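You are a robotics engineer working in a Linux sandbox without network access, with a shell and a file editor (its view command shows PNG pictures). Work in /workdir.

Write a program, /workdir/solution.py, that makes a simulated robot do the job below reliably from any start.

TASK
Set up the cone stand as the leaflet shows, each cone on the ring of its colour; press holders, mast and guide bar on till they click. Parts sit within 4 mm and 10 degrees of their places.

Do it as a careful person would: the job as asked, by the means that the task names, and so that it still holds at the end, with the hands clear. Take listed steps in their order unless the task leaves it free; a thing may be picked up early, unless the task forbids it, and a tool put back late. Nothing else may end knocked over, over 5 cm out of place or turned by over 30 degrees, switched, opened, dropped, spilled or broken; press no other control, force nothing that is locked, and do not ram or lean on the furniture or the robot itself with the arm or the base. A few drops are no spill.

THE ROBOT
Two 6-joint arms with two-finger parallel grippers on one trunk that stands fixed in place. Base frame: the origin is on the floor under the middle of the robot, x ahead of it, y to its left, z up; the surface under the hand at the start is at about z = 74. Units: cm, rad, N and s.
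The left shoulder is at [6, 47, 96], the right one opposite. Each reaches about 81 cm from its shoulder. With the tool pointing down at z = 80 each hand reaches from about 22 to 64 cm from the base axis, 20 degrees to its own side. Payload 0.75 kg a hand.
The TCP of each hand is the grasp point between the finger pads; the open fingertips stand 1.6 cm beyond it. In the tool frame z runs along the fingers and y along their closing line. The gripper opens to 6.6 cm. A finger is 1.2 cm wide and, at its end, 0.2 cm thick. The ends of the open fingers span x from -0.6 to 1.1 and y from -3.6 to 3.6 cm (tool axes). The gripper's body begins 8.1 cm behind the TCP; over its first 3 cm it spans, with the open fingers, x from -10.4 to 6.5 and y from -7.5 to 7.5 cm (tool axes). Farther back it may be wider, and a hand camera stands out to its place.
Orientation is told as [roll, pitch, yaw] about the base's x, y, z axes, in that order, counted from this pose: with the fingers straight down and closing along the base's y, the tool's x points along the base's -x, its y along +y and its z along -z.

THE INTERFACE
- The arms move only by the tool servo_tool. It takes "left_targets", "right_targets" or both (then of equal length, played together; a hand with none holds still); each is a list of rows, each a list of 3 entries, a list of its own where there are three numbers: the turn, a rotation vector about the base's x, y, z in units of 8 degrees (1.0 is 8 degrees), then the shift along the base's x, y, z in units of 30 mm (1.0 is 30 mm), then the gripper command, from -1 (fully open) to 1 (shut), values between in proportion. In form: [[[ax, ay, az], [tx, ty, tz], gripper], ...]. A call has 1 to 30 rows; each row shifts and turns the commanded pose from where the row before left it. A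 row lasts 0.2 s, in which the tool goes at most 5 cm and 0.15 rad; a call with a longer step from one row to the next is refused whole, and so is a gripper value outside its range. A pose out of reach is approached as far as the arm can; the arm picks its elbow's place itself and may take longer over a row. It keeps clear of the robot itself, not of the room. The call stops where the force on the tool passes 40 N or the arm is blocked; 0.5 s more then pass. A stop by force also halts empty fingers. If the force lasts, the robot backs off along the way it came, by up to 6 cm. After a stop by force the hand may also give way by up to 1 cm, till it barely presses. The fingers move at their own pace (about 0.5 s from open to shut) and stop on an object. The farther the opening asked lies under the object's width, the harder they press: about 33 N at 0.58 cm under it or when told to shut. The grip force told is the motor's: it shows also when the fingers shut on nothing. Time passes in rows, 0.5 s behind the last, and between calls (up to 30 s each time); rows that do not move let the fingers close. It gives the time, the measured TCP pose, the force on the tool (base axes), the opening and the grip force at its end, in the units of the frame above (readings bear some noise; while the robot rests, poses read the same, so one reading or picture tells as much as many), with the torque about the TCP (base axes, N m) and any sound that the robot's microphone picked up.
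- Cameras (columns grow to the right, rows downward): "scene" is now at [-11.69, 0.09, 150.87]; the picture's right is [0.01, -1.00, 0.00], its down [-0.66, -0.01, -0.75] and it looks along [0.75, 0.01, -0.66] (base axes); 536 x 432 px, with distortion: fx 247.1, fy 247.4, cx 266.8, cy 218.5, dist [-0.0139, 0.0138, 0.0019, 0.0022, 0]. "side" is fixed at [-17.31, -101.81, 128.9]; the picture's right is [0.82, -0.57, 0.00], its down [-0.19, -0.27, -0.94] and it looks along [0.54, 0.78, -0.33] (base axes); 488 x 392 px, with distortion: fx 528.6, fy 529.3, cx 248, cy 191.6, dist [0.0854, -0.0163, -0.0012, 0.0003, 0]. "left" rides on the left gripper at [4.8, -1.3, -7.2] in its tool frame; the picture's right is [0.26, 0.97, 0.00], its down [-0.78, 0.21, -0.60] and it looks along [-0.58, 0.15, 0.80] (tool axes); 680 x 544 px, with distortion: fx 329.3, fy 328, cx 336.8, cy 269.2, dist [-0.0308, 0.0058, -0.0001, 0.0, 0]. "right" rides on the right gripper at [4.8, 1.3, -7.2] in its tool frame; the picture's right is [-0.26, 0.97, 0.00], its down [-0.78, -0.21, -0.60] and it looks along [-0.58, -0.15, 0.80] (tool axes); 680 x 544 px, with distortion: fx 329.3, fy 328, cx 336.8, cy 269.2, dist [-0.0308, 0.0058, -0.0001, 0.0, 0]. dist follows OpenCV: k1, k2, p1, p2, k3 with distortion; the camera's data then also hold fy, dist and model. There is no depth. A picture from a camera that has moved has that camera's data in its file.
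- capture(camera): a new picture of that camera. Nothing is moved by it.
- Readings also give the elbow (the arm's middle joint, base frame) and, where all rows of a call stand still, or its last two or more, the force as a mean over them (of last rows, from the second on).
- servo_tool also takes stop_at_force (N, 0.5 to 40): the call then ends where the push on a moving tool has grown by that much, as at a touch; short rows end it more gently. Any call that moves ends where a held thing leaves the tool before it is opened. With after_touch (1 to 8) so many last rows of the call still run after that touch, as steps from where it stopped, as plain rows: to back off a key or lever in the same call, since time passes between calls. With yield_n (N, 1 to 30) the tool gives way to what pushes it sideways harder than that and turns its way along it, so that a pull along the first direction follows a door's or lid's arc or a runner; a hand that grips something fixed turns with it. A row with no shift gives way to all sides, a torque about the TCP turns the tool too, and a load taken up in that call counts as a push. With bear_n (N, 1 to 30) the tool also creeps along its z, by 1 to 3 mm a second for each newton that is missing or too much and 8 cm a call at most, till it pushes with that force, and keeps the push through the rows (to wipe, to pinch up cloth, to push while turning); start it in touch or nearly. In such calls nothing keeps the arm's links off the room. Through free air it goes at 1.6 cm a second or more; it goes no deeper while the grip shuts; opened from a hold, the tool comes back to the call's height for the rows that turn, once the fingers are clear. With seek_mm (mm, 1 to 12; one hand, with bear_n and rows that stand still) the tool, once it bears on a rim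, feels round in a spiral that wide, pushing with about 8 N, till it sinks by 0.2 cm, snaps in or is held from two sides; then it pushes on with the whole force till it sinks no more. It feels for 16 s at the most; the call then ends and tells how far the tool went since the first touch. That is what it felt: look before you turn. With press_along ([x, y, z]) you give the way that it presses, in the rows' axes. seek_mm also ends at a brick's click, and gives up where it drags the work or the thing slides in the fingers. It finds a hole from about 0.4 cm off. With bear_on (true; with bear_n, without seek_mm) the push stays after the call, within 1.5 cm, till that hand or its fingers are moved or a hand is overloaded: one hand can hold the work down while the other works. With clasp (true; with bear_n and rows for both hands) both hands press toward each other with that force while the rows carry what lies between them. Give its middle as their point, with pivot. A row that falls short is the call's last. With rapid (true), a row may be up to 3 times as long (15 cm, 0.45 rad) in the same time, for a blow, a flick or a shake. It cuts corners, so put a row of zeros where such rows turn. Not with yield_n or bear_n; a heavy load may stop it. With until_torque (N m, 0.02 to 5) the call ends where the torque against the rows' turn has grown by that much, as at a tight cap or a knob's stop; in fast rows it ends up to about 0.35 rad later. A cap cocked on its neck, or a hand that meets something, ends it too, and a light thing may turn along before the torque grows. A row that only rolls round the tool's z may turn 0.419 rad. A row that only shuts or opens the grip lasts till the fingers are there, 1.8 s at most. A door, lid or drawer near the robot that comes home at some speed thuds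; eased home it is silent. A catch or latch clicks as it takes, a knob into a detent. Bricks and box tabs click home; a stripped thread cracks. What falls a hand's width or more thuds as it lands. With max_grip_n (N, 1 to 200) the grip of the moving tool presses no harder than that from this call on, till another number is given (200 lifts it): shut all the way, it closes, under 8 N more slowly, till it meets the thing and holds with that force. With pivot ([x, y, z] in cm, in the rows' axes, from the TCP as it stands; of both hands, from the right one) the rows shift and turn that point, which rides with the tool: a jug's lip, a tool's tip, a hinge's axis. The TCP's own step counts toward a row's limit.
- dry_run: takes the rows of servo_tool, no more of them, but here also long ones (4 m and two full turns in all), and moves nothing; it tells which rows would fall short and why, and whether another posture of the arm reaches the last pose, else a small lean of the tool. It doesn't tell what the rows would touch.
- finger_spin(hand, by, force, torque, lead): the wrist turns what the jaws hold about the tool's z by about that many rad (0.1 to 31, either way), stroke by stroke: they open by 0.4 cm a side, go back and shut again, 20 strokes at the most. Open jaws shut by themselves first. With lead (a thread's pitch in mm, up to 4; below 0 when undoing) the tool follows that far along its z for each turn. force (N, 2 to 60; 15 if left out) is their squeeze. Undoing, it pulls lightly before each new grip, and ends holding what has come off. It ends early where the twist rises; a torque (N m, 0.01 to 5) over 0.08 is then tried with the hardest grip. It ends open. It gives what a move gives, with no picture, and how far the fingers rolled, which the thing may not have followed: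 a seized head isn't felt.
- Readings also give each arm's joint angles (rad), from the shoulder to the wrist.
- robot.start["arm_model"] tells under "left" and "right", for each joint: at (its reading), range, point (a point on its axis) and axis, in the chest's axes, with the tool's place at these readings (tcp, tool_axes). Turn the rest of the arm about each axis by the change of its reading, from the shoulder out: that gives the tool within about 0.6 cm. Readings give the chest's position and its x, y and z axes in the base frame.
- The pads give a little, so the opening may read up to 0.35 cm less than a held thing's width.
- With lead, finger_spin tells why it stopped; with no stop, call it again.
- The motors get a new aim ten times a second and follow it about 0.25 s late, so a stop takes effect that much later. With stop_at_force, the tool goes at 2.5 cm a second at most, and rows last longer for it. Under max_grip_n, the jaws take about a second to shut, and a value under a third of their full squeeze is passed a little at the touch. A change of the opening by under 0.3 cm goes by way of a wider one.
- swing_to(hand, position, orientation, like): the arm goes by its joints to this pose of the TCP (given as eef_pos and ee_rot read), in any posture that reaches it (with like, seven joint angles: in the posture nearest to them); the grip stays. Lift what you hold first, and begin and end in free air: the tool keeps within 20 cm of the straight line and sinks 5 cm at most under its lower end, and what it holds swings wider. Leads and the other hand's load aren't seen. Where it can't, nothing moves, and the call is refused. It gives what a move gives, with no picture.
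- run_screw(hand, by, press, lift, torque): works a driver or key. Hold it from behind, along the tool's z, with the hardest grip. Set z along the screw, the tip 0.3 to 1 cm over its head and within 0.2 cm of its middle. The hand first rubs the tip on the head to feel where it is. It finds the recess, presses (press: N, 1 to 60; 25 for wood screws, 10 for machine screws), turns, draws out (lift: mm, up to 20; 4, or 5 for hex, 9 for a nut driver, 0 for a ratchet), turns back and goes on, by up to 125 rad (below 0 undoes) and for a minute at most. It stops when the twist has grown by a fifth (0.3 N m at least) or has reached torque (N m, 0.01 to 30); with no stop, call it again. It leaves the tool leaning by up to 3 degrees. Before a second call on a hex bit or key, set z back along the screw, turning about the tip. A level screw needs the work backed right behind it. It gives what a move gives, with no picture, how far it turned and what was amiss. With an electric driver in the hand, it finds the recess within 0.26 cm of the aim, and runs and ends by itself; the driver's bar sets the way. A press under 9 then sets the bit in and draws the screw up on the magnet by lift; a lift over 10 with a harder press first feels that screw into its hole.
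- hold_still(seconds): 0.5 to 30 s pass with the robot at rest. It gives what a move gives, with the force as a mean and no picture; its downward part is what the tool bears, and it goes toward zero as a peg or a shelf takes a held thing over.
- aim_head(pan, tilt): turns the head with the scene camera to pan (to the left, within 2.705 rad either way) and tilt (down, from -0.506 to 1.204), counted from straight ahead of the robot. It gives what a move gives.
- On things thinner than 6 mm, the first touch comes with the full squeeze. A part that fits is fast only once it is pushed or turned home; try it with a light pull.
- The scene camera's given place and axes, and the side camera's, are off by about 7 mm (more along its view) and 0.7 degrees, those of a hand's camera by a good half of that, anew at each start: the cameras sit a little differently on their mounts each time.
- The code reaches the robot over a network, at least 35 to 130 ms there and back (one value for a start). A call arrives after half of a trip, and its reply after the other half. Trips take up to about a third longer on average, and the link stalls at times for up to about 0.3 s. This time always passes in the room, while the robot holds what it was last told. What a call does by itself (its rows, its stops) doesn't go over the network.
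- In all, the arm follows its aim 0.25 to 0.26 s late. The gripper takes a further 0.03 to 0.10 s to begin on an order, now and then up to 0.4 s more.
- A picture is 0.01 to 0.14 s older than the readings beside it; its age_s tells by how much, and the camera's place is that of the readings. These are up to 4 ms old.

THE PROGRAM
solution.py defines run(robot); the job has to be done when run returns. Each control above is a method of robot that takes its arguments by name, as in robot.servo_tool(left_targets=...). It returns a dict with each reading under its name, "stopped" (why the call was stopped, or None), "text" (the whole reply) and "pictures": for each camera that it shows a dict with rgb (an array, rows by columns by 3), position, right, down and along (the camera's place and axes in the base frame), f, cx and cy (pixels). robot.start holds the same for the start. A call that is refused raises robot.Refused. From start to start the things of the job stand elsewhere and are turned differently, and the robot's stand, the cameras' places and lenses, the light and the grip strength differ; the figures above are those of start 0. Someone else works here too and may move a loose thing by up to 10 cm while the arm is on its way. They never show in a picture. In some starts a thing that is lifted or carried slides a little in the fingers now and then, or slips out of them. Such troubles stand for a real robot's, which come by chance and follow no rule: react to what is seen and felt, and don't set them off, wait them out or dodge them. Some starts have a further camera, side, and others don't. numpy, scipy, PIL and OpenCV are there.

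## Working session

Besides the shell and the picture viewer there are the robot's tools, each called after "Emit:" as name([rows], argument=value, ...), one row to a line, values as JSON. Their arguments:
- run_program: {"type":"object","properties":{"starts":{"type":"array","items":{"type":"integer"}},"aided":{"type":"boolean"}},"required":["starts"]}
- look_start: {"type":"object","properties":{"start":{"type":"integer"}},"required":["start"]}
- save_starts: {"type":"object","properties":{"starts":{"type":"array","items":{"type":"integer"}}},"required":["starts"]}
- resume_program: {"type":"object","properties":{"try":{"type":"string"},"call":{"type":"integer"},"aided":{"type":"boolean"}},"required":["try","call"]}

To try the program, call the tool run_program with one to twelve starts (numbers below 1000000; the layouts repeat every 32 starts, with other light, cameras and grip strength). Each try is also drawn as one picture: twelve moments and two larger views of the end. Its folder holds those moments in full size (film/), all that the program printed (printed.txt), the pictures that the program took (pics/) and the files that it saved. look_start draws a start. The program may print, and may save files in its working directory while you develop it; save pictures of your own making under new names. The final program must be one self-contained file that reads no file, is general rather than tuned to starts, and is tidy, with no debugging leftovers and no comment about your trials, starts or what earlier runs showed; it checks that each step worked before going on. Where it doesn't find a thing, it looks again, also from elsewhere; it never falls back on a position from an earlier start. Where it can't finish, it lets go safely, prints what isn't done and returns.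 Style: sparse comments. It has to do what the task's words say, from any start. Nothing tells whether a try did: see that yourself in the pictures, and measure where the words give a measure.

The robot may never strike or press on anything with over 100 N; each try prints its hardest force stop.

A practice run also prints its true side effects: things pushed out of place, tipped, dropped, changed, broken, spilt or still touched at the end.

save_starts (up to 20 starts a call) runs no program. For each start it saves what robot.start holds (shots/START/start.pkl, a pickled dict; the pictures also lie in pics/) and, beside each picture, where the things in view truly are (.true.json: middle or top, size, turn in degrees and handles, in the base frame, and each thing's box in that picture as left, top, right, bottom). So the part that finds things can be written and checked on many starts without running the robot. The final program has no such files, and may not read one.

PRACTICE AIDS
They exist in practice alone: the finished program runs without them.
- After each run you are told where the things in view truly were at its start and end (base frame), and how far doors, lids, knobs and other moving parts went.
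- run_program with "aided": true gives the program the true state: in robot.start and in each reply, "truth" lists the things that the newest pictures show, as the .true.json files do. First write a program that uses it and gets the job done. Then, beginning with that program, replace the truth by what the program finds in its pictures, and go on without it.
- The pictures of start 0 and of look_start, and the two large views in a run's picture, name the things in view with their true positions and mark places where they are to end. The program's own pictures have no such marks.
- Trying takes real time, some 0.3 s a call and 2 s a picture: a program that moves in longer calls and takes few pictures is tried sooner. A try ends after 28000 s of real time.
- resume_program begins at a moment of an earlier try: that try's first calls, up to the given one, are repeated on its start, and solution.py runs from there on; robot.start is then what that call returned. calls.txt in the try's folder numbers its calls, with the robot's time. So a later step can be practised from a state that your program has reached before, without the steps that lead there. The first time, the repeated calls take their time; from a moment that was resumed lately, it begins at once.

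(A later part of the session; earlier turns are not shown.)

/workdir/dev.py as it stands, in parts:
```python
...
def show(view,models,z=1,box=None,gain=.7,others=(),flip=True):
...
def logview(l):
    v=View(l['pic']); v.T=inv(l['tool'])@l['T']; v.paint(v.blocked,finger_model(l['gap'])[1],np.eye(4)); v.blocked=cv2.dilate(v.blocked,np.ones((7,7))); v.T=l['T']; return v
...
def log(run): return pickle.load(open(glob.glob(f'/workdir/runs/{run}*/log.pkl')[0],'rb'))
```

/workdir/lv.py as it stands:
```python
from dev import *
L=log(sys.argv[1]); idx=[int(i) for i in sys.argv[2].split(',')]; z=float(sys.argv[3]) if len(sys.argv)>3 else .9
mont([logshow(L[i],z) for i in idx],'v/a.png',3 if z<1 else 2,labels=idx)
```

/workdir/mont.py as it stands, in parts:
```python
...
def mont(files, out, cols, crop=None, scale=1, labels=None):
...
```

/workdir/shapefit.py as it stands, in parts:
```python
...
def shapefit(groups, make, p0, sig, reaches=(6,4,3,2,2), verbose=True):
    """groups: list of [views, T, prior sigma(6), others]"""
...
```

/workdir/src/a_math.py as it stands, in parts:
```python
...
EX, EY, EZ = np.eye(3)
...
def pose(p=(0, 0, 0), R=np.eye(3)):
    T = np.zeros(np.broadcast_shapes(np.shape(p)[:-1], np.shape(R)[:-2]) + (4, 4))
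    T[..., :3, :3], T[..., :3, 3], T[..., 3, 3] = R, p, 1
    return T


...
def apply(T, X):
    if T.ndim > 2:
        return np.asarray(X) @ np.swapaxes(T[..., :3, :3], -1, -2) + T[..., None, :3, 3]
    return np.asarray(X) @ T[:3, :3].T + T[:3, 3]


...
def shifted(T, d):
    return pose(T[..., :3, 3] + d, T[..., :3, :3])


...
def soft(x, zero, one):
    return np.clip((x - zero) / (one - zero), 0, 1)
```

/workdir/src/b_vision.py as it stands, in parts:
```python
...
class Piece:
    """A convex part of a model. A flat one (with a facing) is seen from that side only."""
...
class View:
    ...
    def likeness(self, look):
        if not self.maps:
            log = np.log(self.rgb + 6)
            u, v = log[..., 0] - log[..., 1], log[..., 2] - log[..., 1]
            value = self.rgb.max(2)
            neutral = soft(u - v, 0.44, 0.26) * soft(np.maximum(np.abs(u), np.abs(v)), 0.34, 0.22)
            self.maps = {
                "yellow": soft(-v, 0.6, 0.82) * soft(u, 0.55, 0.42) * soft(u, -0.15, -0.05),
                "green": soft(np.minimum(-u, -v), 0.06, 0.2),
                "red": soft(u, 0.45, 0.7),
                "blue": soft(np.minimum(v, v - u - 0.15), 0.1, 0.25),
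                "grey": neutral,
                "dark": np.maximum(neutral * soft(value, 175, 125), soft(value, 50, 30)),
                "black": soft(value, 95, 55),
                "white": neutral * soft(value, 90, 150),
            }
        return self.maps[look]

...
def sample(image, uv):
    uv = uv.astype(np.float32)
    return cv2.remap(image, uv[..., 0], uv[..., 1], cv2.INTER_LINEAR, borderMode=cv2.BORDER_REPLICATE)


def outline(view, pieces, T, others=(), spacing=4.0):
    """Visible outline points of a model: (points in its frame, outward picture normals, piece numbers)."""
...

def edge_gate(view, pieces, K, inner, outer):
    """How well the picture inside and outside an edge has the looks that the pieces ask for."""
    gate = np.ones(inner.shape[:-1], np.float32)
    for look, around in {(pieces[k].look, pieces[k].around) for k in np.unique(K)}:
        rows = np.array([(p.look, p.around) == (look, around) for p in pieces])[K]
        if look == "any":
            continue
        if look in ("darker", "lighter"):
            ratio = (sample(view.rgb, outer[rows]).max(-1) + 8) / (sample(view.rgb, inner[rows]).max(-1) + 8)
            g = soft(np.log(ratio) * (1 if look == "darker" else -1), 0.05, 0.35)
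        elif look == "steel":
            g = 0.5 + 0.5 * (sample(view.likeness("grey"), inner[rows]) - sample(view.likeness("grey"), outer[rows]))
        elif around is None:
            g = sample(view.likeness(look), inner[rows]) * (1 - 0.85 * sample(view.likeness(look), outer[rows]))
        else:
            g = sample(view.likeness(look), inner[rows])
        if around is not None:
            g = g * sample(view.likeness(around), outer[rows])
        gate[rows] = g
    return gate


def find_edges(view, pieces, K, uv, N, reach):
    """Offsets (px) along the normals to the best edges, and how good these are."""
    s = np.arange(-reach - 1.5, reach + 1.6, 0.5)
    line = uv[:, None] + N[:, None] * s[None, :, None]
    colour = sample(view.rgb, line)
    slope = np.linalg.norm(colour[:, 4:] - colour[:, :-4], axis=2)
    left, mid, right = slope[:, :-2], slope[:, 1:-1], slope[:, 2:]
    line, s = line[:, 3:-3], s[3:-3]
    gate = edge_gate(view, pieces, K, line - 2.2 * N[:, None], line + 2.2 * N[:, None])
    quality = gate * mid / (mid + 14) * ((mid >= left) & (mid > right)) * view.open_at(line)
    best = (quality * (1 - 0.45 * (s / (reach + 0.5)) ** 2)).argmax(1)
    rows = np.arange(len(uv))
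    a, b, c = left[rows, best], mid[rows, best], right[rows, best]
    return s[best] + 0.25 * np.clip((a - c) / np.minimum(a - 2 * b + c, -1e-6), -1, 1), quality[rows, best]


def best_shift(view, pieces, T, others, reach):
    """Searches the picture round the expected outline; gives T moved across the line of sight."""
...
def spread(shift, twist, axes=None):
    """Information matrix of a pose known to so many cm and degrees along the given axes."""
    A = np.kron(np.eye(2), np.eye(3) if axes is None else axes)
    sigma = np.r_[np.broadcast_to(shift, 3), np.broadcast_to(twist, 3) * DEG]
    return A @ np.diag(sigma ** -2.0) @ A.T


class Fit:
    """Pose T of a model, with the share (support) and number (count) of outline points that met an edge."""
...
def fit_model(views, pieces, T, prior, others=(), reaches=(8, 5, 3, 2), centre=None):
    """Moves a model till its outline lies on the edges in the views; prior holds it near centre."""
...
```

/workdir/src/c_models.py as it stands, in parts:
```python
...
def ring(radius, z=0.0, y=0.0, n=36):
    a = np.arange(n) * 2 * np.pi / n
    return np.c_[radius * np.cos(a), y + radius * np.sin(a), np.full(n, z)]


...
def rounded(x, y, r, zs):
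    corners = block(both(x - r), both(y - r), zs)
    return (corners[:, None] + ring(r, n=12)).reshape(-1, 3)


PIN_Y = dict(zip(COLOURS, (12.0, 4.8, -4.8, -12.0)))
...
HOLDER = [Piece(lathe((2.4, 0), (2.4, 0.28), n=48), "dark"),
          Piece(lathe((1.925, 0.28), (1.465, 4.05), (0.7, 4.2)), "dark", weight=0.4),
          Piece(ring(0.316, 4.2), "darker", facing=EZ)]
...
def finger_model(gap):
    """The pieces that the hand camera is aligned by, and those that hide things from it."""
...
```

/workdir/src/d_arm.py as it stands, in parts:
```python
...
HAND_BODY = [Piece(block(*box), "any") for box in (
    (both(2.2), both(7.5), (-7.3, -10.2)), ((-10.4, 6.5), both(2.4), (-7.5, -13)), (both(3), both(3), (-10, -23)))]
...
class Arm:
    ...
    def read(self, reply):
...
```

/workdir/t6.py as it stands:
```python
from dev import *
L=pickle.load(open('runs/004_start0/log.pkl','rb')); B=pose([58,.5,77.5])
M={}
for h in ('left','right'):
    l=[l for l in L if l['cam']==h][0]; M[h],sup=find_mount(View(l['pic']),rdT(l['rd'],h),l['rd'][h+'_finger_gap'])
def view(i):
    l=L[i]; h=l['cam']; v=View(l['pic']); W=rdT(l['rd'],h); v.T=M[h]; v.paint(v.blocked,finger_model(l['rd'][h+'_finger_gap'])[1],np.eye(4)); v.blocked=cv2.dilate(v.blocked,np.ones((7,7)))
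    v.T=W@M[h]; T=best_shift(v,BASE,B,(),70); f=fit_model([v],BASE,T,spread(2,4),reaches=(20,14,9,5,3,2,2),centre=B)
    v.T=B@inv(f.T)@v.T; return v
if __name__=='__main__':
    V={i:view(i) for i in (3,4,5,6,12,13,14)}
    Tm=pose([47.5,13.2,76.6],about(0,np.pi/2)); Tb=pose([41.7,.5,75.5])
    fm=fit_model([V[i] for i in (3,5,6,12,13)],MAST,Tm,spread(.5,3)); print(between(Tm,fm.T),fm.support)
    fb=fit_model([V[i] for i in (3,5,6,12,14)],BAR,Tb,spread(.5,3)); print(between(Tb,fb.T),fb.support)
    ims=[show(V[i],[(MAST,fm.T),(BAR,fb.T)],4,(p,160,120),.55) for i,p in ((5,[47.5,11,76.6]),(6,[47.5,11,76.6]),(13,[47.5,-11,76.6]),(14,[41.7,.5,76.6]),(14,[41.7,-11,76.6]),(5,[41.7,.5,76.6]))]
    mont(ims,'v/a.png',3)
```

```bash
cd /workdir; cat runs/012_start25/printed.txt | cut -c1-230
```

```text
  look 0 left  base True [-0.01 -0.1   0.04] [-1.26  0.11  2.77] gre+ mas+ gui+ 0.3s
  look 1 left  base True [-0.05  0.03 -0.09] [0.1  0.   0.23] red+ mas+ gui+ 0.3s
  look 2 right  base True [-0.33  0.72  0.24] [ 3.01 -1.7  -1.83] gre+ mas+ gui+ 0.3s
  look 3 right  base True [-0.15 -0.08 -0.12] [-0.05 -0.27 -0.12] hol+ gre+ blu+ mas+ gui+ 0.3s
[11 t32 r34] fit a holder
    choose_pick a holder: 5.38 right pinch [0.  0.  2.2] z [-0.   -0.57 -0.82] toolz [-0.   -0.57 -0.82]
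[11 t32 r34] take right a holder
  look 4 right  base None [0. 0. 0.] [0. 0. 0.] hol+ hol+ 0.1s
    slide right: F [-1.6, -2.8, 0.3] gap 5.8
    slide right: F [-1.6, -2.8, 1.0] gap 5.8
    slide right: F [2.3, 2.2, -1.0] gap 3.47
  look 5 right  base None [0. 0. 0.] [0. 0. 0.] hol+ hol+ 0.2s
        true [32.9, -29.8, 81.1] tilt 0 yaw 58.0 est-true [-0.12 -0.51 -0.13] base [53.0, 0.5] -90.0 est [53.   0.5]
[22 t56 r61] insert right a holder
  look 6 right  base True [0.01 0.1  0.02] [ 0.03 -0.14  0.1 ] hol+ hol+ mas+ 0.2s
        true [52.8, -4.5, 84.8] tilt 1 yaw -153.0 est-true [ 0.25  0.34 -0.13] base [53.0, 0.5] -90.0 est [53.   0.5]
    slide right: F [-0.1, -0.3, -0.2] gap 3.47 off [-0.25 -0.12  3.93] true [52.6, -4.8, 83.6] tilt 2 yaw -153.0 est-true [ 0.18  0.39 -0.07] base [53.0, 0.5] -90.0 est [53.   0.5]
    centre right a holder: F [-2.0, -1.7, 0.2] gap 3.47 off [-0.06 -0.03  4.31] true [52.8, -4.7, 84.0] tilt 1 yaw -153.0 est-true [ 0.2   0.4  -0.09] base [53.0, 0.5] -90.0 est [53.   0.5]
    slide right: F [4.4, 4.0, 1.4] gap 3.47 off [0.15 0.28 3.11] true [52.9, -4.4, 82.8] tilt 4 yaw -153.0 est-true [ 0.23  0.36 -0.09] base [53.0, 0.5] -90.0 est [53.   0.5]
    slide right: F [1.3, 2.5, 0.6] gap 3.47 off [0.21 0.36 1.88] true [52.9, -4.4, 81.5] tilt 2 yaw -153.0 est-true [ 0.27  0.43 -0.02] base [53.0, 0.5] -90.0 est [53.   0.5]
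    >> heard snap stopped None
    press right a holder: F [2.7, 3.2, -0.7] gap 3.47 off [-0.47 -0.16 -0.05] true [52.4, -4.8, 79.6] tilt 1 yaw -152.0 est-true [ 0.16  0.38 -0.05] base [52.5, 0.0] -91.0 est [53.   0.5]
    slide right: F [-0.8, -0.5, -1.0] gap 4.97
  DONE true [52.4, -4.8, 79.6] tilt 1 yaw -152.0 est-true [0.6 0.5 0. ] base [52.5, 0.0] -91.0 est [53.   0.5]
[39 t90 r121] fit a holder
    choose_pick a holder: 5.44 left pinch [0.  0.  2.2] z [-0.41  0.41 -0.82] toolz [-0.41  0.41 -0.82]
[40 t95 r125] take left a holder
  look 7 left  base None [0. 0. 0.] [0. 0. 0.] hol+ hol+ blu+ mas- 0.3s
    slide left: F [-0.9, 0.0, -0.4] gap 5.8
    slide left: F [0.3, -0.1, -0.8] gap 5.8
    slide left: F [1.7, -1.5, -0.7] gap 3.45
  look 8 left  base None [0. 0. 0.] [0. 0. 0.] hol+ hol+ blu- 0.2s
        true [33.3, 28.8, 81.6] tilt 2 yaw -48.0 est-true [ 0.02 -0.11 -0.05] base [52.5, 0.0] -91.0 est [53.   0.5]
[50 t113 r145] insert left a holder
  look 9 left  base True [0.22 0.25 0.01] [0.05 0.05 0.45] hol- hol+ mas+ gui+ 0.3s
        true [53.1, 12.8, 84.6] tilt 4 yaw 100.0 est-true [0.24 0.03 0.15] base [52.5, 0.0] -91.0 est [52.75  0.31]
    slide left: F [1.5, -1.5, -0.2] gap 3.32 off [-0.12  0.11  4.17] true [52.6, 12.3, 83.6] tilt 2 yaw 99.0 est-true [0.19 0.11 0.17] base [52.5, 0.0] -91.0 est [52.75  0.31]
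    centre left a holder: F [1.0, -0.3, 0.4] gap 3.32 off [ 0.03 -0.02  4.26] true [52.7, 12.2, 83.7] tilt 3 yaw 99.0 est-true [0.25 0.05 0.16] base [52.5, 0.0] -91.0 est [52.75  0.31]
    slide left: F [1.1, -2.4, -0.3] gap 3.32 off [-0.02 -0.21  3.05] true [52.6, 12.0, 82.5] tilt 2 yaw 100.0 est-true [0.26 0.11 0.15] base [52.4, 0.0] -91.0 est [52.75  0.31]
    slide left: F [-3.8, 2.5, 3.4] gap 3.32 off [ 0.   -0.27  1.73] true [52.7, 12.0, 81.2] tilt 2 yaw 100.0 est-true [0.18 0.06 0.13] base [52.4, 0.0] -91.0 est [52.75  0.31]
    >> heard snap stopped None
    press left a holder: F [2.5, -1.2, -0.8] gap 3.32 off [-0.53  0.05  0.14] true [52.2, 12.2, 79.6] tilt 1 yaw 99.0 est-true [0.18 0.14 0.14] base [52.2, 0.3] -90.0 est [52.75  0.31]
    slide left: F [3.5, -1.7, -1.9] gap 5.06
  DONE true [52.2, 12.2, 79.6] tilt 0 yaw 99.0 est-true [0.69 0.11 0.  ] base [52.2, 0.3] -90.0 est [52.75  0.31]
[66 t145 r205] fit the red cone
    choose_pick the red cone: 5.37 right pinch [-0.   0.   8.3] z [-0.41  0.41 -0.82] toolz [-0.41  0.4  -0.82]
[67 t151 r210] take right the red cone
  look 10 right  base True [ 0.17 -0.03 -0.05] [-0.24  0.02 -0.22] gre+ red+ mas+ gui+ 0.3s
    slide right: F [-0.9, -0.3, -0.7] gap 6.58
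    slide right: F [0.9, 0.0, 0.0] gap 6.58
    slide right: F [2.5, 1.7, -1.9] gap 4.21
  look 11 right  base True [0.01 0.01 0.01] [0.   0.02 0.08] red+ mas+ 0.2s
        true [40.8, -18.1, 84.1] tilt 1 yaw 60.0 est-true [ 0.26 -0.03  0.02] base [52.2, 0.3] -90.0 est [52.45  0.21]
[76 t169 r231] insert right the red cone
  look 12 right  base True [ 0.12 -0.03  0.02] [-0.15 -0.08 -0.01] hol+ gre+ red+ 0.2s
        true [52.3, -4.7, 88.1] tilt 3 yaw -31.0 est-true [ 0.16 -0.03  0.06] base [52.2, 0.3] -90.0 est [52.31  0.22]
    slide right: F [4.9, 3.9, -0.9] gap 4.21 off [ 0.28 -0.23  3.96] true [52.4, -4.7, 87.0] tilt 1 yaw -31.0 est-true [ 0.17 -0.05  0.03] base [52.2, 0.3] -90.0 est [52.31  0.22]
    centre right the red cone: F [-2.2, -2.5, -1.4] gap 4.21 off [-0.12 -0.21  4.3 ] true [52.0, -4.6, 87.3] tilt 1 yaw -30.0 est-true [ 0.19 -0.05  0.07] base [52.2, 0.3] -90.0 est [52.31  0.22]
    slide right: F [2.9, 3.0, -0.9] gap 4.21 off [ 0.01 -0.05  2.85] true [52.1, -4.6, 85.9] tilt 0 yaw -31.0 est-true [ 0.21 -0.03  0.03] base [52.2, 0.3] -90.0 est [52.31  0.22]
    slide right: F [-0.2, 0.8, -1.0] gap 4.21 off [ 0.   -0.22  0.83] true [52.1, -4.7, 83.9] tilt 0 yaw -31.0 est-true [ 0.21 -0.06  0.01] base [52.2, 0.3] -90.0 est [52.31  0.22]
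    slide right: F [0.6, 1.3, -0.4] gap 4.21 off [-0.07 -0.06  0.05] true [52.1, -4.6, 83.1] tilt 0 yaw -31.0 est-true [ 0.12 -0.05  0.03] base [52.2, 0.3] -90.0 est [52.31  0.22]
    slide right: F [2.4, 1.6, 0.5] gap 6.22
  DONE true [52.1, -4.6, 83.1] tilt 0 yaw -31.0 est-true [ 0.2   0.02 -0.02] base [52.2, 0.3] -90.0 est [52.31  0.22]
[87 t193 r260] fit the yellow cone
    choose_pick the yellow cone: 4.69 right pinch [0.  0.  8.3] z [ 0.21  0.79 -0.57] toolz [ 0.21  0.79 -0.57]
[87 t193 r261] take right the yellow cone
  look 13 right  base True [-0.1  -0.03 -0.14] [-0.4   0.13 -0.18] hol- yel+ mas+ gui+ 0.3s
    slide right: F [1.8, 0.9, -1.1] gap 6.59
    slide right: F [1.7, 0.8, -1.2] gap 6.59
    slide right: F [0.2, 0.3, -0.8] gap 4.22
  look 14 right  base True [-0.04  0.04 -0.01] [-0.06 -0.05  0.09] yel+ mas+ gui+ 0.3s
        true [58.0, -21.1, 84.6] tilt 1 yaw -89.0 est-true [ 0.01 -0.08 -0.1 ] base [52.2, 0.3] -90.0 est [52.23  0.14]
[95 t209 r279] insert right the yellow cone
  look 15 right  base True [-0.07 -0.1   0.02] [-0.13  0.1  -0.01] yel+ gre+ blu+ mas+ 0.3s
        true [52.4, 11.8, 87.9] tilt 2 yaw -103.0 est-true [ 0.04 -0.   -0.05] base [52.2, 0.3] -90.0 est [52.29  0.22]
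    slide right: F [2.9, 4.2, -0.5] gap 4.22 off [ 0.02 -0.12  4.47] true [52.3, 12.2, 87.5] tilt 0 yaw -103.0 est-true [ 0.02 -0.09  0.05] base [52.2, 0.3] -90.0 est [52.29  0.22]
    centre right the yellow cone: F [2.9, 4.2, -0.5] gap 4.22 off [ 0.02 -0.12  4.47] true [52.3, 12.2, 87.5] tilt 0 yaw -103.0 est-true [ 0.02 -0.09  0.05] base [52.2, 0.3] -90.0 est [52.29  0.22]
    slide right: F [0.7, 0.5, -0.7] gap 4.22 off [ 0.03 -0.02  3.37] true [52.3, 12.3, 86.4] tilt 0 yaw -103.0 est-true [-0.   -0.1   0.05] base [52.2, 0.3] -90.0 est [52.29  0.22]
    slide right: F [-2.6, -2.9, 0.0] gap 4.22 off [-0.02 -0.15  1.56] true [52.2, 12.2, 84.6] tilt 0 yaw -103.0 est-true [ 0.06 -0.12  0.04] base [52.2, 0.3] -90.0 est [52.29  0.22]
    slide right: F [-5.3, -4.8, -0.6] gap 4.22 off [-0.09 -0.22  0.4 ] true [52.2, 12.1, 83.5] tilt 0 yaw -103.0 est-true [ 0.   -0.08 -0.02] base [52.2, 0.3] -90.0 est [52.29  0.22]
    slide right: F [3.5, 3.4, 0.3] gap 6.22
  DONE true [52.2, 12.1, 83.1] tilt 0 yaw -103.0 est-true [ 0.1   0.12 -0.02] base [52.2, 0.3] -90.0 est [52.29  0.22]
[103 t228 r302] fit the mast
    choose_pick the mast: 4.09 right pinch [ 0.   0.  16.5] z [-0.   -0.82 -0.57] toolz [-0.    0.57 -0.82]
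[103 t228 r304] take right the mast
  look 16 right  base True [ 0.03 -0.01 -0.01] [ 0.08  0.02 -0.01] hol+ blu+ mas+ gui+ 0.3s
    slide right: F [-2.2, -1.8, 0.7] gap 3.41
    slide right: F [0.6, 0.5, -0.6] gap 3.41
    slide right: F [2.9, 2.2, -1.3] gap 0.9
  look 17 right  base True [-0.02  0.01  0.05] [-0.04  0.02 -0.02] hol+ mas+ gui+ 0.2s
        true [42.6, 0.6, 80.3] tilt 90 yaw 3.0 est-true [ 0.12 -0.16 -0.17] base [52.2, 0.3] -90.0 est [52.21  0.25]
[112 t249 r327] insert right the mast
  look 18 right  base None [0. 0. 0.] [0. 0. 0.] gre+ blu- mas+ 0.1s
        true [52.1, 0.3, 93.5] tilt 3 yaw 94.0 est-true [0.12 0.23 0.13] base [52.2, 0.3] -90.0 est [52.21  0.25]
  look 19 left  base True [ 0.08 -0.    0.03] [-0.02 -0.44  0.14] gre+ mas+ 0.3s
        true [52.2, 0.4, 93.7] tilt 3 yaw 94.0 est-true [ 0.07 -0.04  0.06] base [52.2, 0.3] -90.0 est [52.18  0.24]
    slide right: F [6.0, 4.4, 1.9] gap 0.9 off [-0.11  0.22  2.43] true [52.1, 0.5, 92.5] tilt 1 yaw 92.0 est-true [ 0.05 -0.05  0.13] base [52.2, 0.3] -90.0 est [52.18  0.24]
    centre right the mast: F [-3.4, -2.4, -0.6] gap 0.9 off [ 0.06 -0.22  2.93] true [52.1, 0.5, 92.9] tilt 1 yaw 92.0 est-true [ 0.1  -0.13  0.22] base [52.2, 0.3] -90.0 est [52.18  0.24]
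    slide right: F [3.6, 2.1, 6.5] gap 0.9 off [0.05 0.56 2.43] true [52.1, 0.6, 92.5] tilt 2 yaw 91.0 est-true [ 0.09 -0.07  0.13] base [52.2, 0.3] -90.0 est [52.18  0.24]
    slide right: F [-0.4, 0.6, -0.5] gap 0.9 off [-0.04  0.02  3.02] true [52.1, 0.4, 93.0] tilt 2 yaw 91.0 est-true [ 0.07 -0.12  0.22] base [52.2, 0.3] -90.0 est [52.18  0.24]
    centre right the mast: F [-0.4, 0.6, -0.5] gap 0.9 off [-0.04  0.02  3.02] true [52.1, 0.4, 93.0] tilt 2 yaw 91.0 est-true [ 0.07 -0.12  0.22] base [52.2, 0.3] -90.0 est [52.18  0.24]
  look 20 left  base True [-0.01 -0.02  0.07] [-0.05  0.03  0.03] gre+ mas+ 0.3s
        true [52.1, 0.4, 93.0] tilt 2 yaw 91.0 est-true [-0.02 -0.02  0.07] base [52.2, 0.3] -90.0 est [52.17  0.24]
    slide right: F [-0.9, -0.8, -1.2] gap 0.9 off [ 0.02 -0.2   2.55] true [52.2, 0.1, 92.7] tilt 0 yaw 90.0 est-true [-0.03  0.02  0.05] base [52.2, 0.3] -90.0 est [52.17  0.24]
    centre right the mast: F [1.7, 0.7, -0.8] gap 0.9 off [0.02 0.06 2.64] true [52.1, 0.5, 92.8] tilt 1 yaw 90.0 est-true [ 0.   -0.09  0.04] base [52.2, 0.3] -90.0 est [52.17  0.24]
    slide right: F [1.0, 0.6, -0.1] gap 0.9 off [-0.19  0.17  1.47] true [52.1, 0.3, 91.7] tilt 0 yaw 89.0 est-true [-0.07  0.02 -0.04] base [52.2, 0.3] -90.0 est [52.17  0.24]
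    >> heard snap stopped None
    press right the mast: F [6.4, 4.9, -0.2] gap 0.9 off [-0.57 -0.34  0.16] true [51.8, 0.2, 90.4] tilt 2 yaw 90.0 est-true [-0.21 -0.2  -0.04] base [52.1, 0.2] -90.0 est [52.17  0.24]
    slide right: F [-0.3, 0.0, -1.6] gap 3.0
  DONE true [52.2, 0.2, 90.3] tilt 0 yaw 90.0 est-true [-0.03  0.04 -0.1 ] base [52.2, 0.2] -90.0 est [52.17  0.24]
[133 t292 r394] fit the guide bar
    choose_pick the guide bar: 2.72 left pinch [0.  6.4 1.3] z [-0.   -0.77 -0.64] toolz [-0.04 -0.77 -0.64]
[134 t298 r400] take left the guide bar
  look 21 left  base True [-0.   -0.06 -0.03] [-0.16 -0.01 -0.09] gui+ 0.2s
    slide left: F [1.6, -2.4, 0.4] gap 3.63
    slide left: F [1.9, 0.1, -1.5] gap 3.63
    slide left: F [-0.9, 0.4, -0.9] gap 1.2
  look 22 left  base True [-0.    0.   -0.01] [-0.02 -0.02  0.  ] gui- 0.2s
        true [36.8, 0.8, 80.1] tilt 1 yaw -90.0 est-true [-0.08  0.02 -0.17] base [52.2, 0.2] -90.0 est [52.19  0.31]
[143 t316 r420] insert left the guide bar
  look 23 left  base None [0. 0. 0.] [0. 0. 0.] hol+ gui+ 0.1s
        true [52.9, -0.1, 105.2] tilt 2 yaw -90.0 est-true [0.05 0.23 0.05] base [52.2, 0.2] -90.0 est [52.19  0.31]
  look 24 right  base None [0. 0. 0.] [0. 0. 0.] gre+ blu+ gui+ 0.1s
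        true [52.8, -0.1, 105.4] tilt 1 yaw -90.0 est-true [0.18 0.16 0.02] base [52.2, 0.2] -90.0 est [52.19  0.31]
    slide left: F [-1.1, 1.2, -0.5] gap 1.19 off [-0.01 -0.05  1.21] true [52.1, 0.2, 103.5] tilt 0 yaw -91.0 est-true [0.09 0.06 0.36] base [52.2, 0.2] -90.0 est [52.19  0.31]
    centre left the guide bar: F [-1.1, 1.2, -0.5] gap 1.19 off [-0.01 -0.05  1.21] true [52.1, 0.2, 103.5] tilt 0 yaw -91.0 est-true [0.09 0.06 0.36] base [52.2, 0.2] -90.0 est [52.19  0.31]
    >> heard snap stopped None
    slide left: F [4.5, -2.0, 2.9] gap 1.19 off [0.04 0.   0.46] true [52.2, 0.2, 102.8] tilt 0 yaw -90.0 est-true [0.04 0.12 0.31] base [52.2, 0.2] -90.0 est [52.19  0.31]
    press left the guide bar: F [2.1, -1.2, -1.3] gap 1.19 off [0.05 0.02 0.42] true [52.2, 0.2, 102.8] tilt 0 yaw -90.0 est-true [0.04 0.13 0.27] base [52.2, 0.2] -90.0 est [52.19  0.31]
    slide left: F [3.8, -1.5, 1.0] gap 3.45
  DONE true [52.2, 0.2, 102.8] tilt 0 yaw -90.0 est-true [-0.01  0.11 -0.15] base [52.2, 0.2] -90.0 est [52.19  0.31]
  look 25 left  base None [0. 0. 0.] [0. 0. 0.] hol+ 0.1s
  look 26 right  base None [0. 0. 0.] [0. 0. 0.] gre+ blu+ 0.1s
real {'servo_tool': 407.94540309906006, 'capture': 41.35231304168701} 461.4055366516113 cpu 13.004988377
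```

```bash
cd /workdir
python3 lv.py 012 6,9,12,21,22,23,24,19,25
```

```text
(no output)
```

View /workdir/v/a.png

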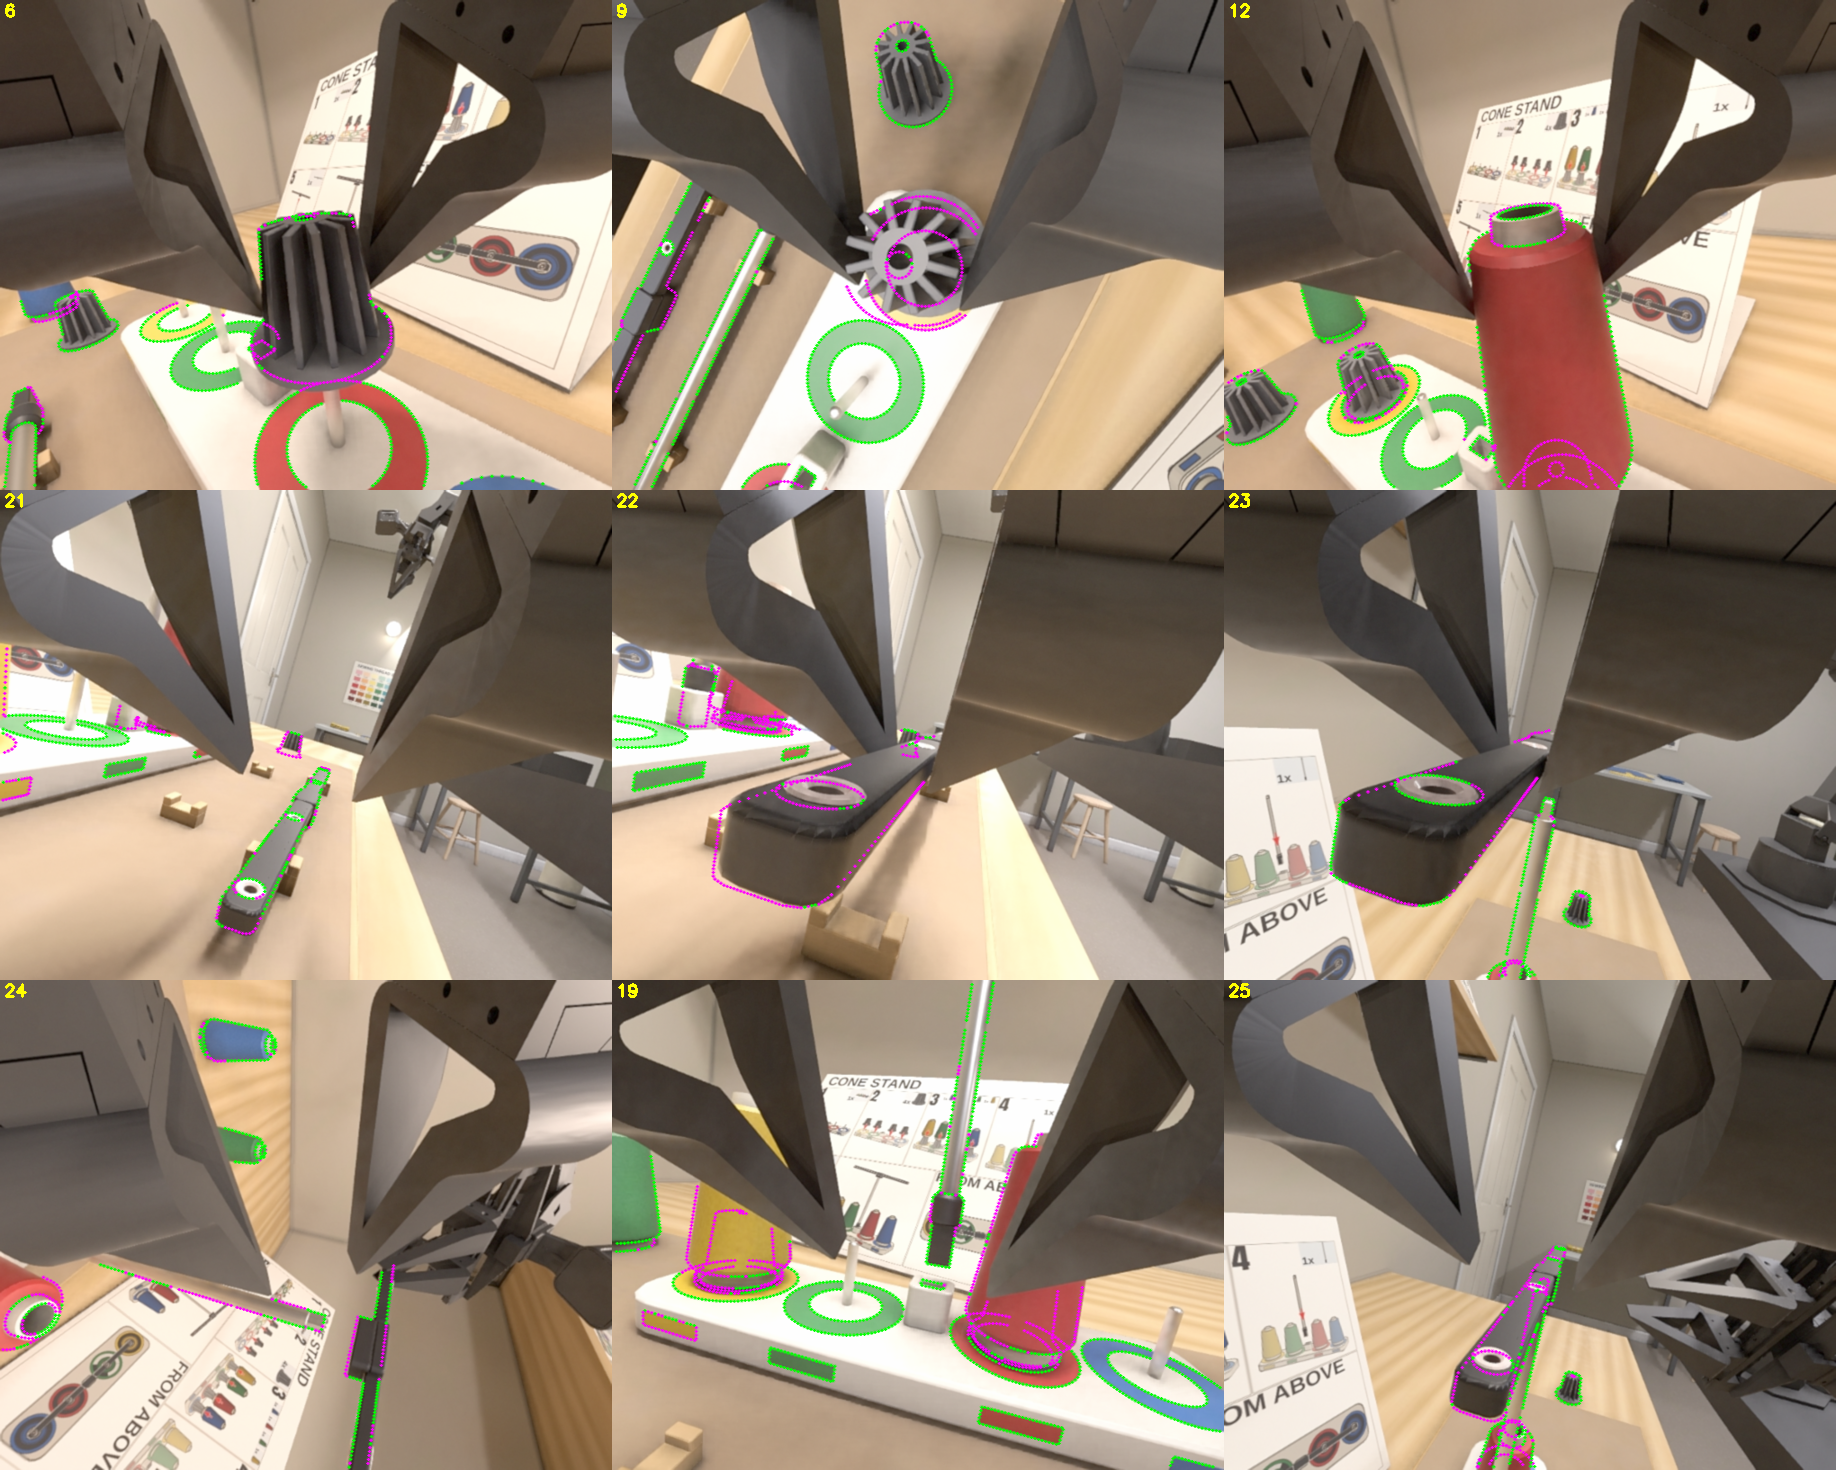

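```bash
cd /workdir; cat > t12.py <<'E'
from t6 import *
from shapefit import *
L12=log('012'); L11=log('011')
def make(p):
    B=[Piece(rounded(p['hx'],p['hy'],p['hr'],(0,p['ht'])),'dark')]
    B+=[Piece(rounded(p['ax'],3.3,p['ar'],(p['a0'],p['a1']))+y*EY,'dark') for y in (-9.7,-3.9,3.9,9.7)]
    B+=[Piece(ring(p['er'],z,y,24),'lighter','dark',f) for y in PIN_Y.values() for z,f in ((p['e1'],EZ),(p['e0'],-EZ))]
    return B
p0=dict(hx=.8,hy=1.5,hr=.3,ht=1.65,ax=.6,ar=.3,a0=.95,a1=1.65,er=.45,e1=1.7,e0=.9)
m=make(p0); G=[]
V={i:view(i) for i in (3,5,6,12,13,14)}
G.append([list(V.values()),pose([41.7,.5,75.5]),[.2,.2,.1,.01,.01,.01]])
for i in (21,22,23,24,25):
    l=L12[i]; v=logview(l); oth=[(finger_model(l['other'][1])[1]+HAND_BODY,l['other'][0])]; f=fit_model([v],m,l['parts'][9],spread(.5,3),oth,reaches=(14,9,6,4,3,2)); print(i,f.support); G.append([[v],f.T,[.3,.3,.3,.03,.03,.03],oth])
for i in (4,5):
    l=L11[i]; v=logview(l); f=fit_model([v],m,l['parts'][9],spread(.5,3),reaches=(14,9,6,4,3,2)); G.append([[v],f.T,[.3,.3,.3,.03,.03,.03]])
p,Ts=shapefit(G,make,p0,{k:.1 for k in p0},reaches=(6,4,3,2))
print([apply(T,[0,0,.85]) for T in Ts])
m=make(p)
ims=[show(V[5],[(m,Ts[0])],4,(apply(Ts[0],[0,2,1]),150,120),.5),show(V[14],[(m,Ts[0])],4,(apply(Ts[0],[0,-2,1]),150,120),.5),show(G[2][0][0],[(m,Ts[2])],2,(apply(Ts[2],[0,11.5,1]),300,240),.5),
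 show(G[4][0][0],[(m,Ts[4])],3,(apply(Ts[4],[0,0,1]),200,160),.5),show(G[7][0][0],[(m,Ts[7])],2,(apply(Ts[7],[0,-2,1]),300,240),.5)]
for i in (4,5,6):
    l=L12[i]; ims.append(show(logview(l),[(HOLDER,l['parts'][2])],2,(apply(l['parts'][2],[0,0,2]),300,240),.5))
mont(ims,'v/a.png',3)
E
python3 t12.py
```

```text
21 0.7610062893081762
22 0.34911242603550297
23 0.5087719298245614
24 0.6929824561403509
25 0.6363636363636364
6 {'hx': 0.787, 'hy': 1.468, 'hr': 0.264, 'ht': 1.617, 'ax': 0.631, 'ar': 0.378, 'a0': 0.874, 'a1': 1.511, 'er': 0.479, 'e1': 1.607, 'e0': 0.9} rms 0.64 3066
4 {'hx': 0.785, 'hy': 1.468, 'hr': 0.269, 'ht': 1.63, 'ax': 0.637, 'ar': 0.385, 'a0': 0.876, 'a1': 1.513, 'er': 0.48, 'e1': 1.613, 'e0': 0.9} rms 0.44 2997
3 {'hx': 0.787, 'hy': 1.473, 'hr': 0.284, 'ht': 1.635, 'ax': 0.64, 'ar': 0.388, 'a0': 0.884, 'a1': 1.518, 'er': 0.48, 'e1': 1.62, 'e0': 0.9} rms 0.36 2971
2 {'hx': 0.789, 'hy': 1.469, 'hr': 0.288, 'ht': 1.641, 'ax': 0.643, 'ar': 0.393, 'a0': 0.895, 'a1': 1.523, 'er': 0.48, 'e1': 1.63, 'e0': 0.9} rms 0.27 2907
[array([41.7 ,  0.51, 76.33]), array([36.71,  0.56, 76.32]), array([36.44,  0.82, 80.36]), array([ 52.83,   0.07, 105.5 ]), array([ 53.23,   0.29, 105.56]), array([ 52.17,   0.34, 102.8 ]), array([36.68,  0.49, 76.41]), array([36.65,  0.45, 76.25])]
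```

View /workdir/v/a.png

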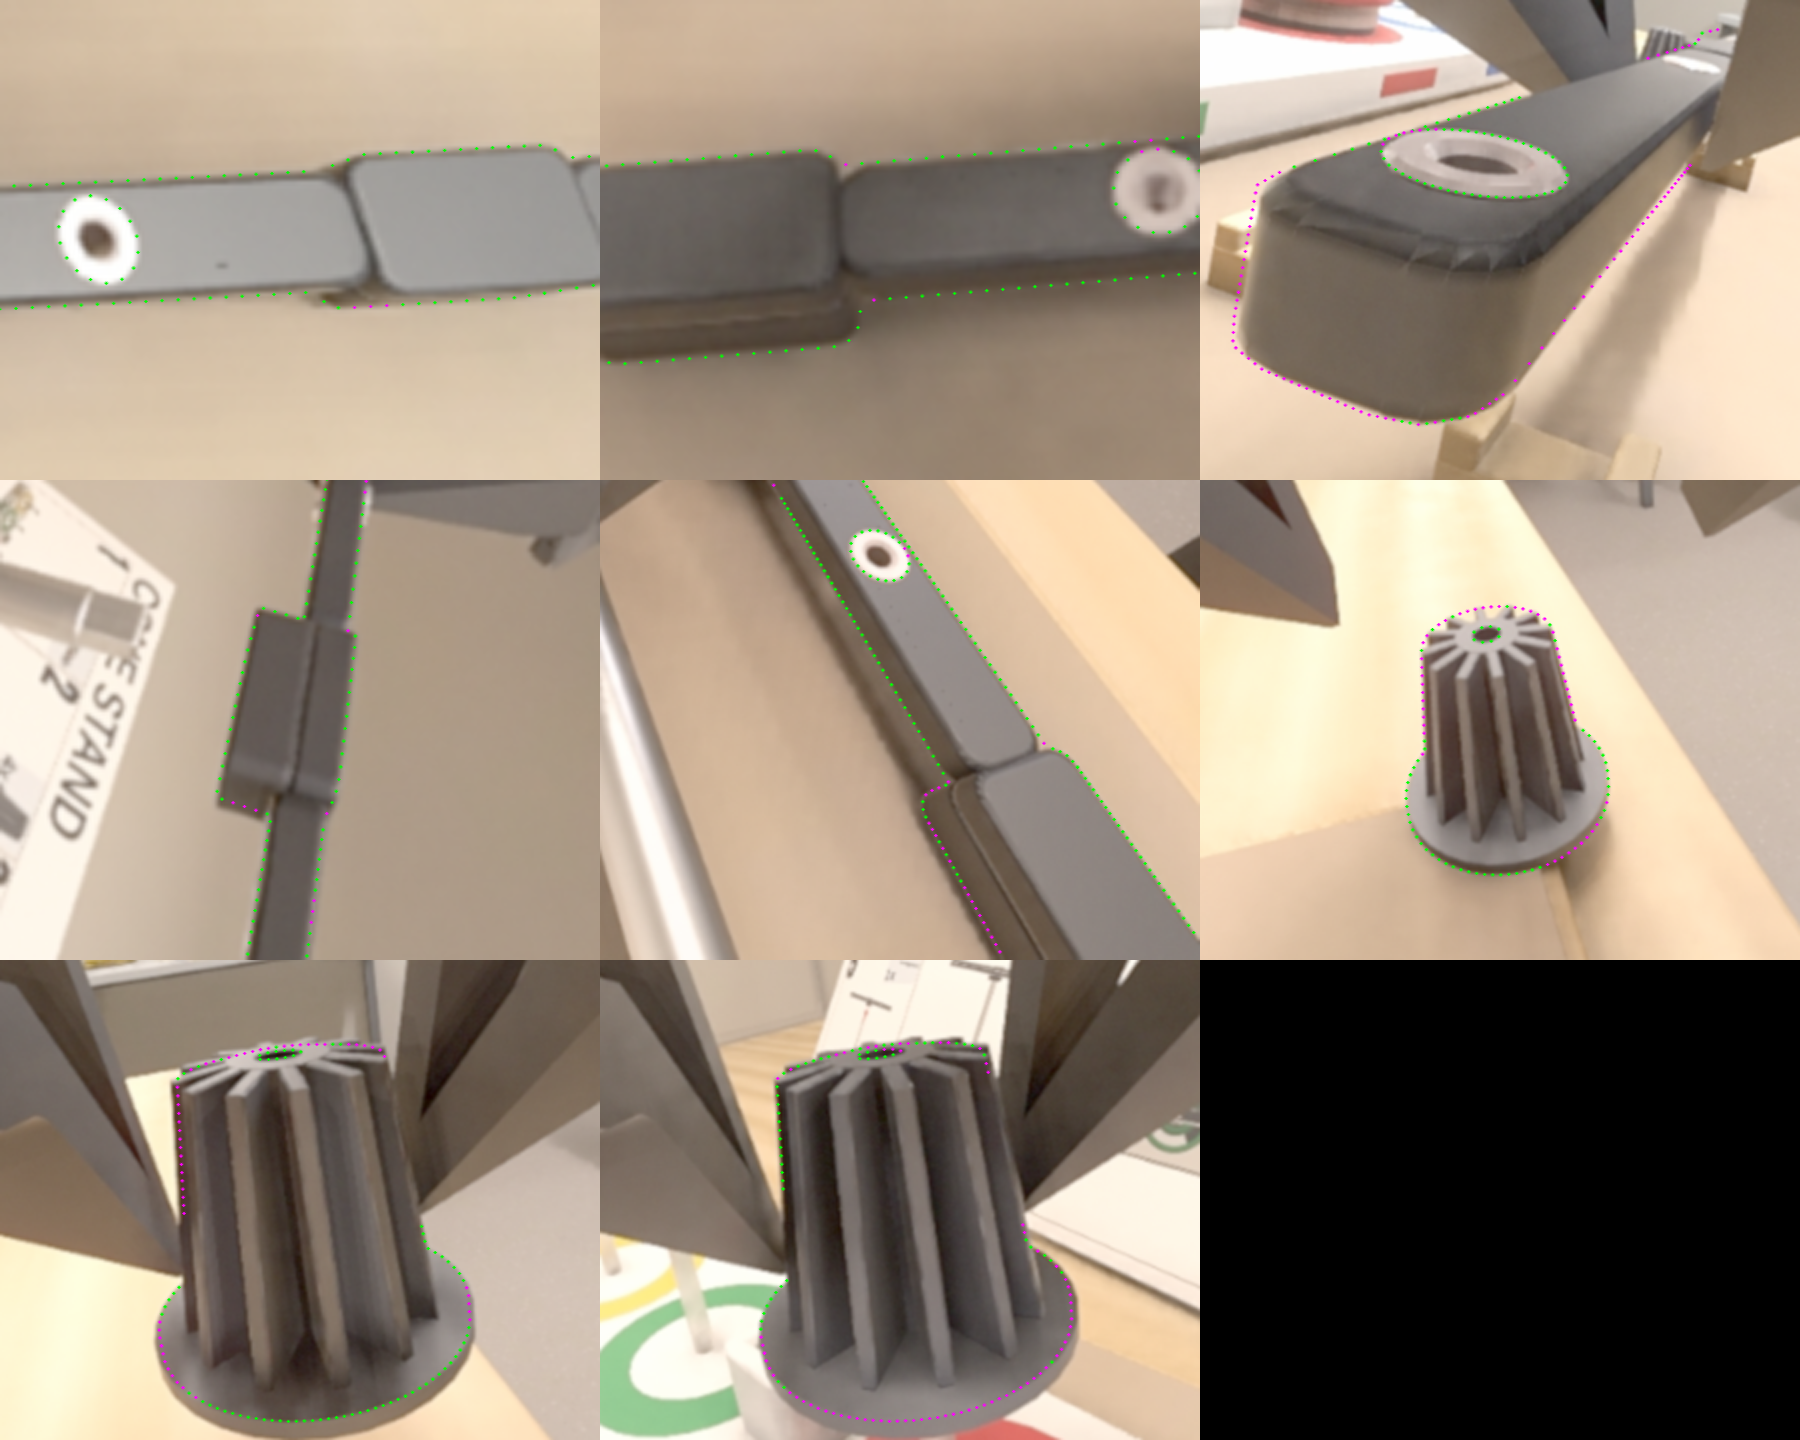

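```bash
cd /workdir; python3 - <<'E'
s=open('src/b_vision.py').read()
i=s.index('def edge_gate'); j=s.index('def find_edges')
s=s[:i]+'''def edge_gate(view, pieces, K, inner, outer):
    """How well the picture inside and outside an edge has the looks that the pieces ask for."""
    gate = np.ones(inner.shape[:-1], np.float32)
    for look, around in {(pieces[k].look, pieces[k].around) for k in np.unique(K)}:
        rows = np.array([(p.look, p.around) == (look, around) for p in pieces])[K]
        inside = lambda name: sample(view.likeness(name), inner[rows])
        outside = lambda name: sample(view.likeness(name), outer[rows])
        if look in ("darker", "lighter"):
            g = soft((outside("level") - inside("level")) * (1 if look == "darker" else -1), 0.05, 0.35)
        elif look == "dark":
            g = soft(outside("level") - inside("level"), -0.15, 0.25) * (0.65 + 0.35 * inside("dark")) \\
                * (1 - 0.6 * outside("dark"))
        elif look == "steel":
            g = 0.5 + 0.5 * (inside("grey") - outside("grey"))
        else:
            g = inside(look) * (1 if around else 1 - 0.85 * outside(look))
        gate[rows] = g * outside(around) if around else g
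    return gate


'''+s[j:]
s=s.replace('''                "grey": neutral,
''','''                "level": np.log(value + 8),
                "grey": neutral,
''')
s+='''

def search_model(view, pieces, T, prior, others, reach):
    """Like fit_model for a pose that may be off by reach pixels, and nearer or farther than thought."""
    if reach <= 9:
        best = fit_model([view], pieces, T, prior, others, (7, 4, 2, 2))
        if best.support > 0.75:
            return best
    else:
        best = Fit(T, prior)
    X = outline(view, pieces, T, others)[0]
    sight = apply(T, X.mean(0)) - view.eye if len(X) else np.zeros(3)
    for scale in (0, -1, 1):
        start = shifted(T, sight * scale * np.clip(reach / 330, 0.03, 0.07))
        start = best_shift(view, pieces, start, others, max(reach, 10))
        fit = fit_model([view], pieces, start, prior, others, (14, 9, 6, 4, 2, 2), T)
        best = max(best, fit, key=lambda f: f.support)
        if best.support > 0.8:
            break
    return best
'''
open('src/b_vision.py','w').write(s)
s=open('t12.py').read()
s=s.replace("Piece(rounded(p['ax'],3.3,p['ar'],(p['a0'],p['a1']))+y*EY,'dark')","Piece(np.r_[rounded(p['ax'],3.3,p['ar'],(p['a0'],p['a1']-.1)),rounded(p['ax']-p['b'],3.3-p['b'],p['ar'],[p['a1']])]+y*EY,'dark')").replace("p0=dict(hx","p0=dict(b=.07,hx").replace("a0=.95,a1=1.65,er=.45,e1=1.7","a0=.9,a1=1.55,er=.48,e1=1.63").replace('ax=.6,','ax=.65,')
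s=s.replace("    l=L12[i]; ims.append(show(logview(l),[(HOLDER,l['parts'][2])],2,(apply(l['parts'][2],[0,0,2]),300,240),.5))","    l=L12[i]; T=l['parts'][2 if i!=9 else 0]; f=search_model(logview(l),HOLDER,T,spread(.4,4),(),20); print(i,f.support,apply(f.T,[0,0,2.1]),[t['centre'] for t in l['truth'] if 'holder' in t['name']]); ims.append(show(logview(l),[(HOLDER,f.T)],2,(apply(T,[0,0,2]),300,240),.5))").replace("for i in (4,5,6):","for i in (4,5,6,9):")
open('t12.py','w').write(s)
E
python3 t12.py
```

```text
21 0.7278481012658228
22 0.5964912280701754
23 0.6077348066298343
24 0.9230769230769231
25 0.6467065868263473
6 {'b': 0.027, 'hx': 0.789, 'hy': 1.501, 'hr': 0.291, 'ht': 1.649, 'ax': 0.647, 'ar': 0.393, 'a0': 0.892, 'a1': 1.553, 'er': 0.48, 'e1': 1.627, 'e0': 0.9} rms 0.49 3252
4 {'b': 0.026, 'hx': 0.788, 'hy': 1.498, 'hr': 0.291, 'ht': 1.649, 'ax': 0.647, 'ar': 0.398, 'a0': 0.886, 'a1': 1.551, 'er': 0.481, 'e1': 1.624, 'e0': 0.9} rms 0.39 3219
3 {'b': 0.027, 'hx': 0.789, 'hy': 1.514, 'hr': 0.318, 'ht': 1.644, 'ax': 0.647, 'ar': 0.398, 'a0': 0.884, 'a1': 1.549, 'er': 0.481, 'e1': 1.621, 'e0': 0.9} rms 0.34 3198
2 {'b': 0.027, 'hx': 0.788, 'hy': 1.514, 'hr': 0.32, 'ht': 1.645, 'ax': 0.648, 'ar': 0.399, 'a0': 0.883, 'a1': 1.547, 'er': 0.481, 'e1': 1.619, 'e0': 0.9} rms 0.28 3146
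[array([41.71,  0.51, 76.34]), array([36.72,  0.57, 76.33]), array([36.64,  0.8 , 80.41]), array([ 52.75,   0.06, 105.53]), array([ 52.97,   0.06, 105.53]), array([ 52.2 ,   0.32, 102.81]), array([36.7 ,  0.49, 76.43]), array([37.09,  0.54, 76.78])]
4 0.8640776699029126 [ 33.09 -29.99  77.29] [[33.1, 28.9, 77.4], [46.6, 22.0, 77.4], [45.0, -34.7, 76.1], [33.1, -29.9, 77.4]]
5 0.8307692307692308 [ 32.87 -29.9   81.07] [[33.1, 28.9, 77.4], [46.6, 22.0, 77.4], [45.0, -34.7, 76.1], [32.9, -29.8, 81.1]]
6 0.9 [52.82 -4.5  84.77] [[33.1, 28.9, 77.4], [46.6, 22.0, 77.4], [45.0, -34.7, 76.1], [52.8, -4.5, 84.8]]
9 0.5862068965517241 [53.26 13.07 84.57] [[53.1, 12.8, 84.6], [46.6, 22.0, 77.4], [45.0, -34.7, 76.1], [52.4, -4.8, 79.6]]
```

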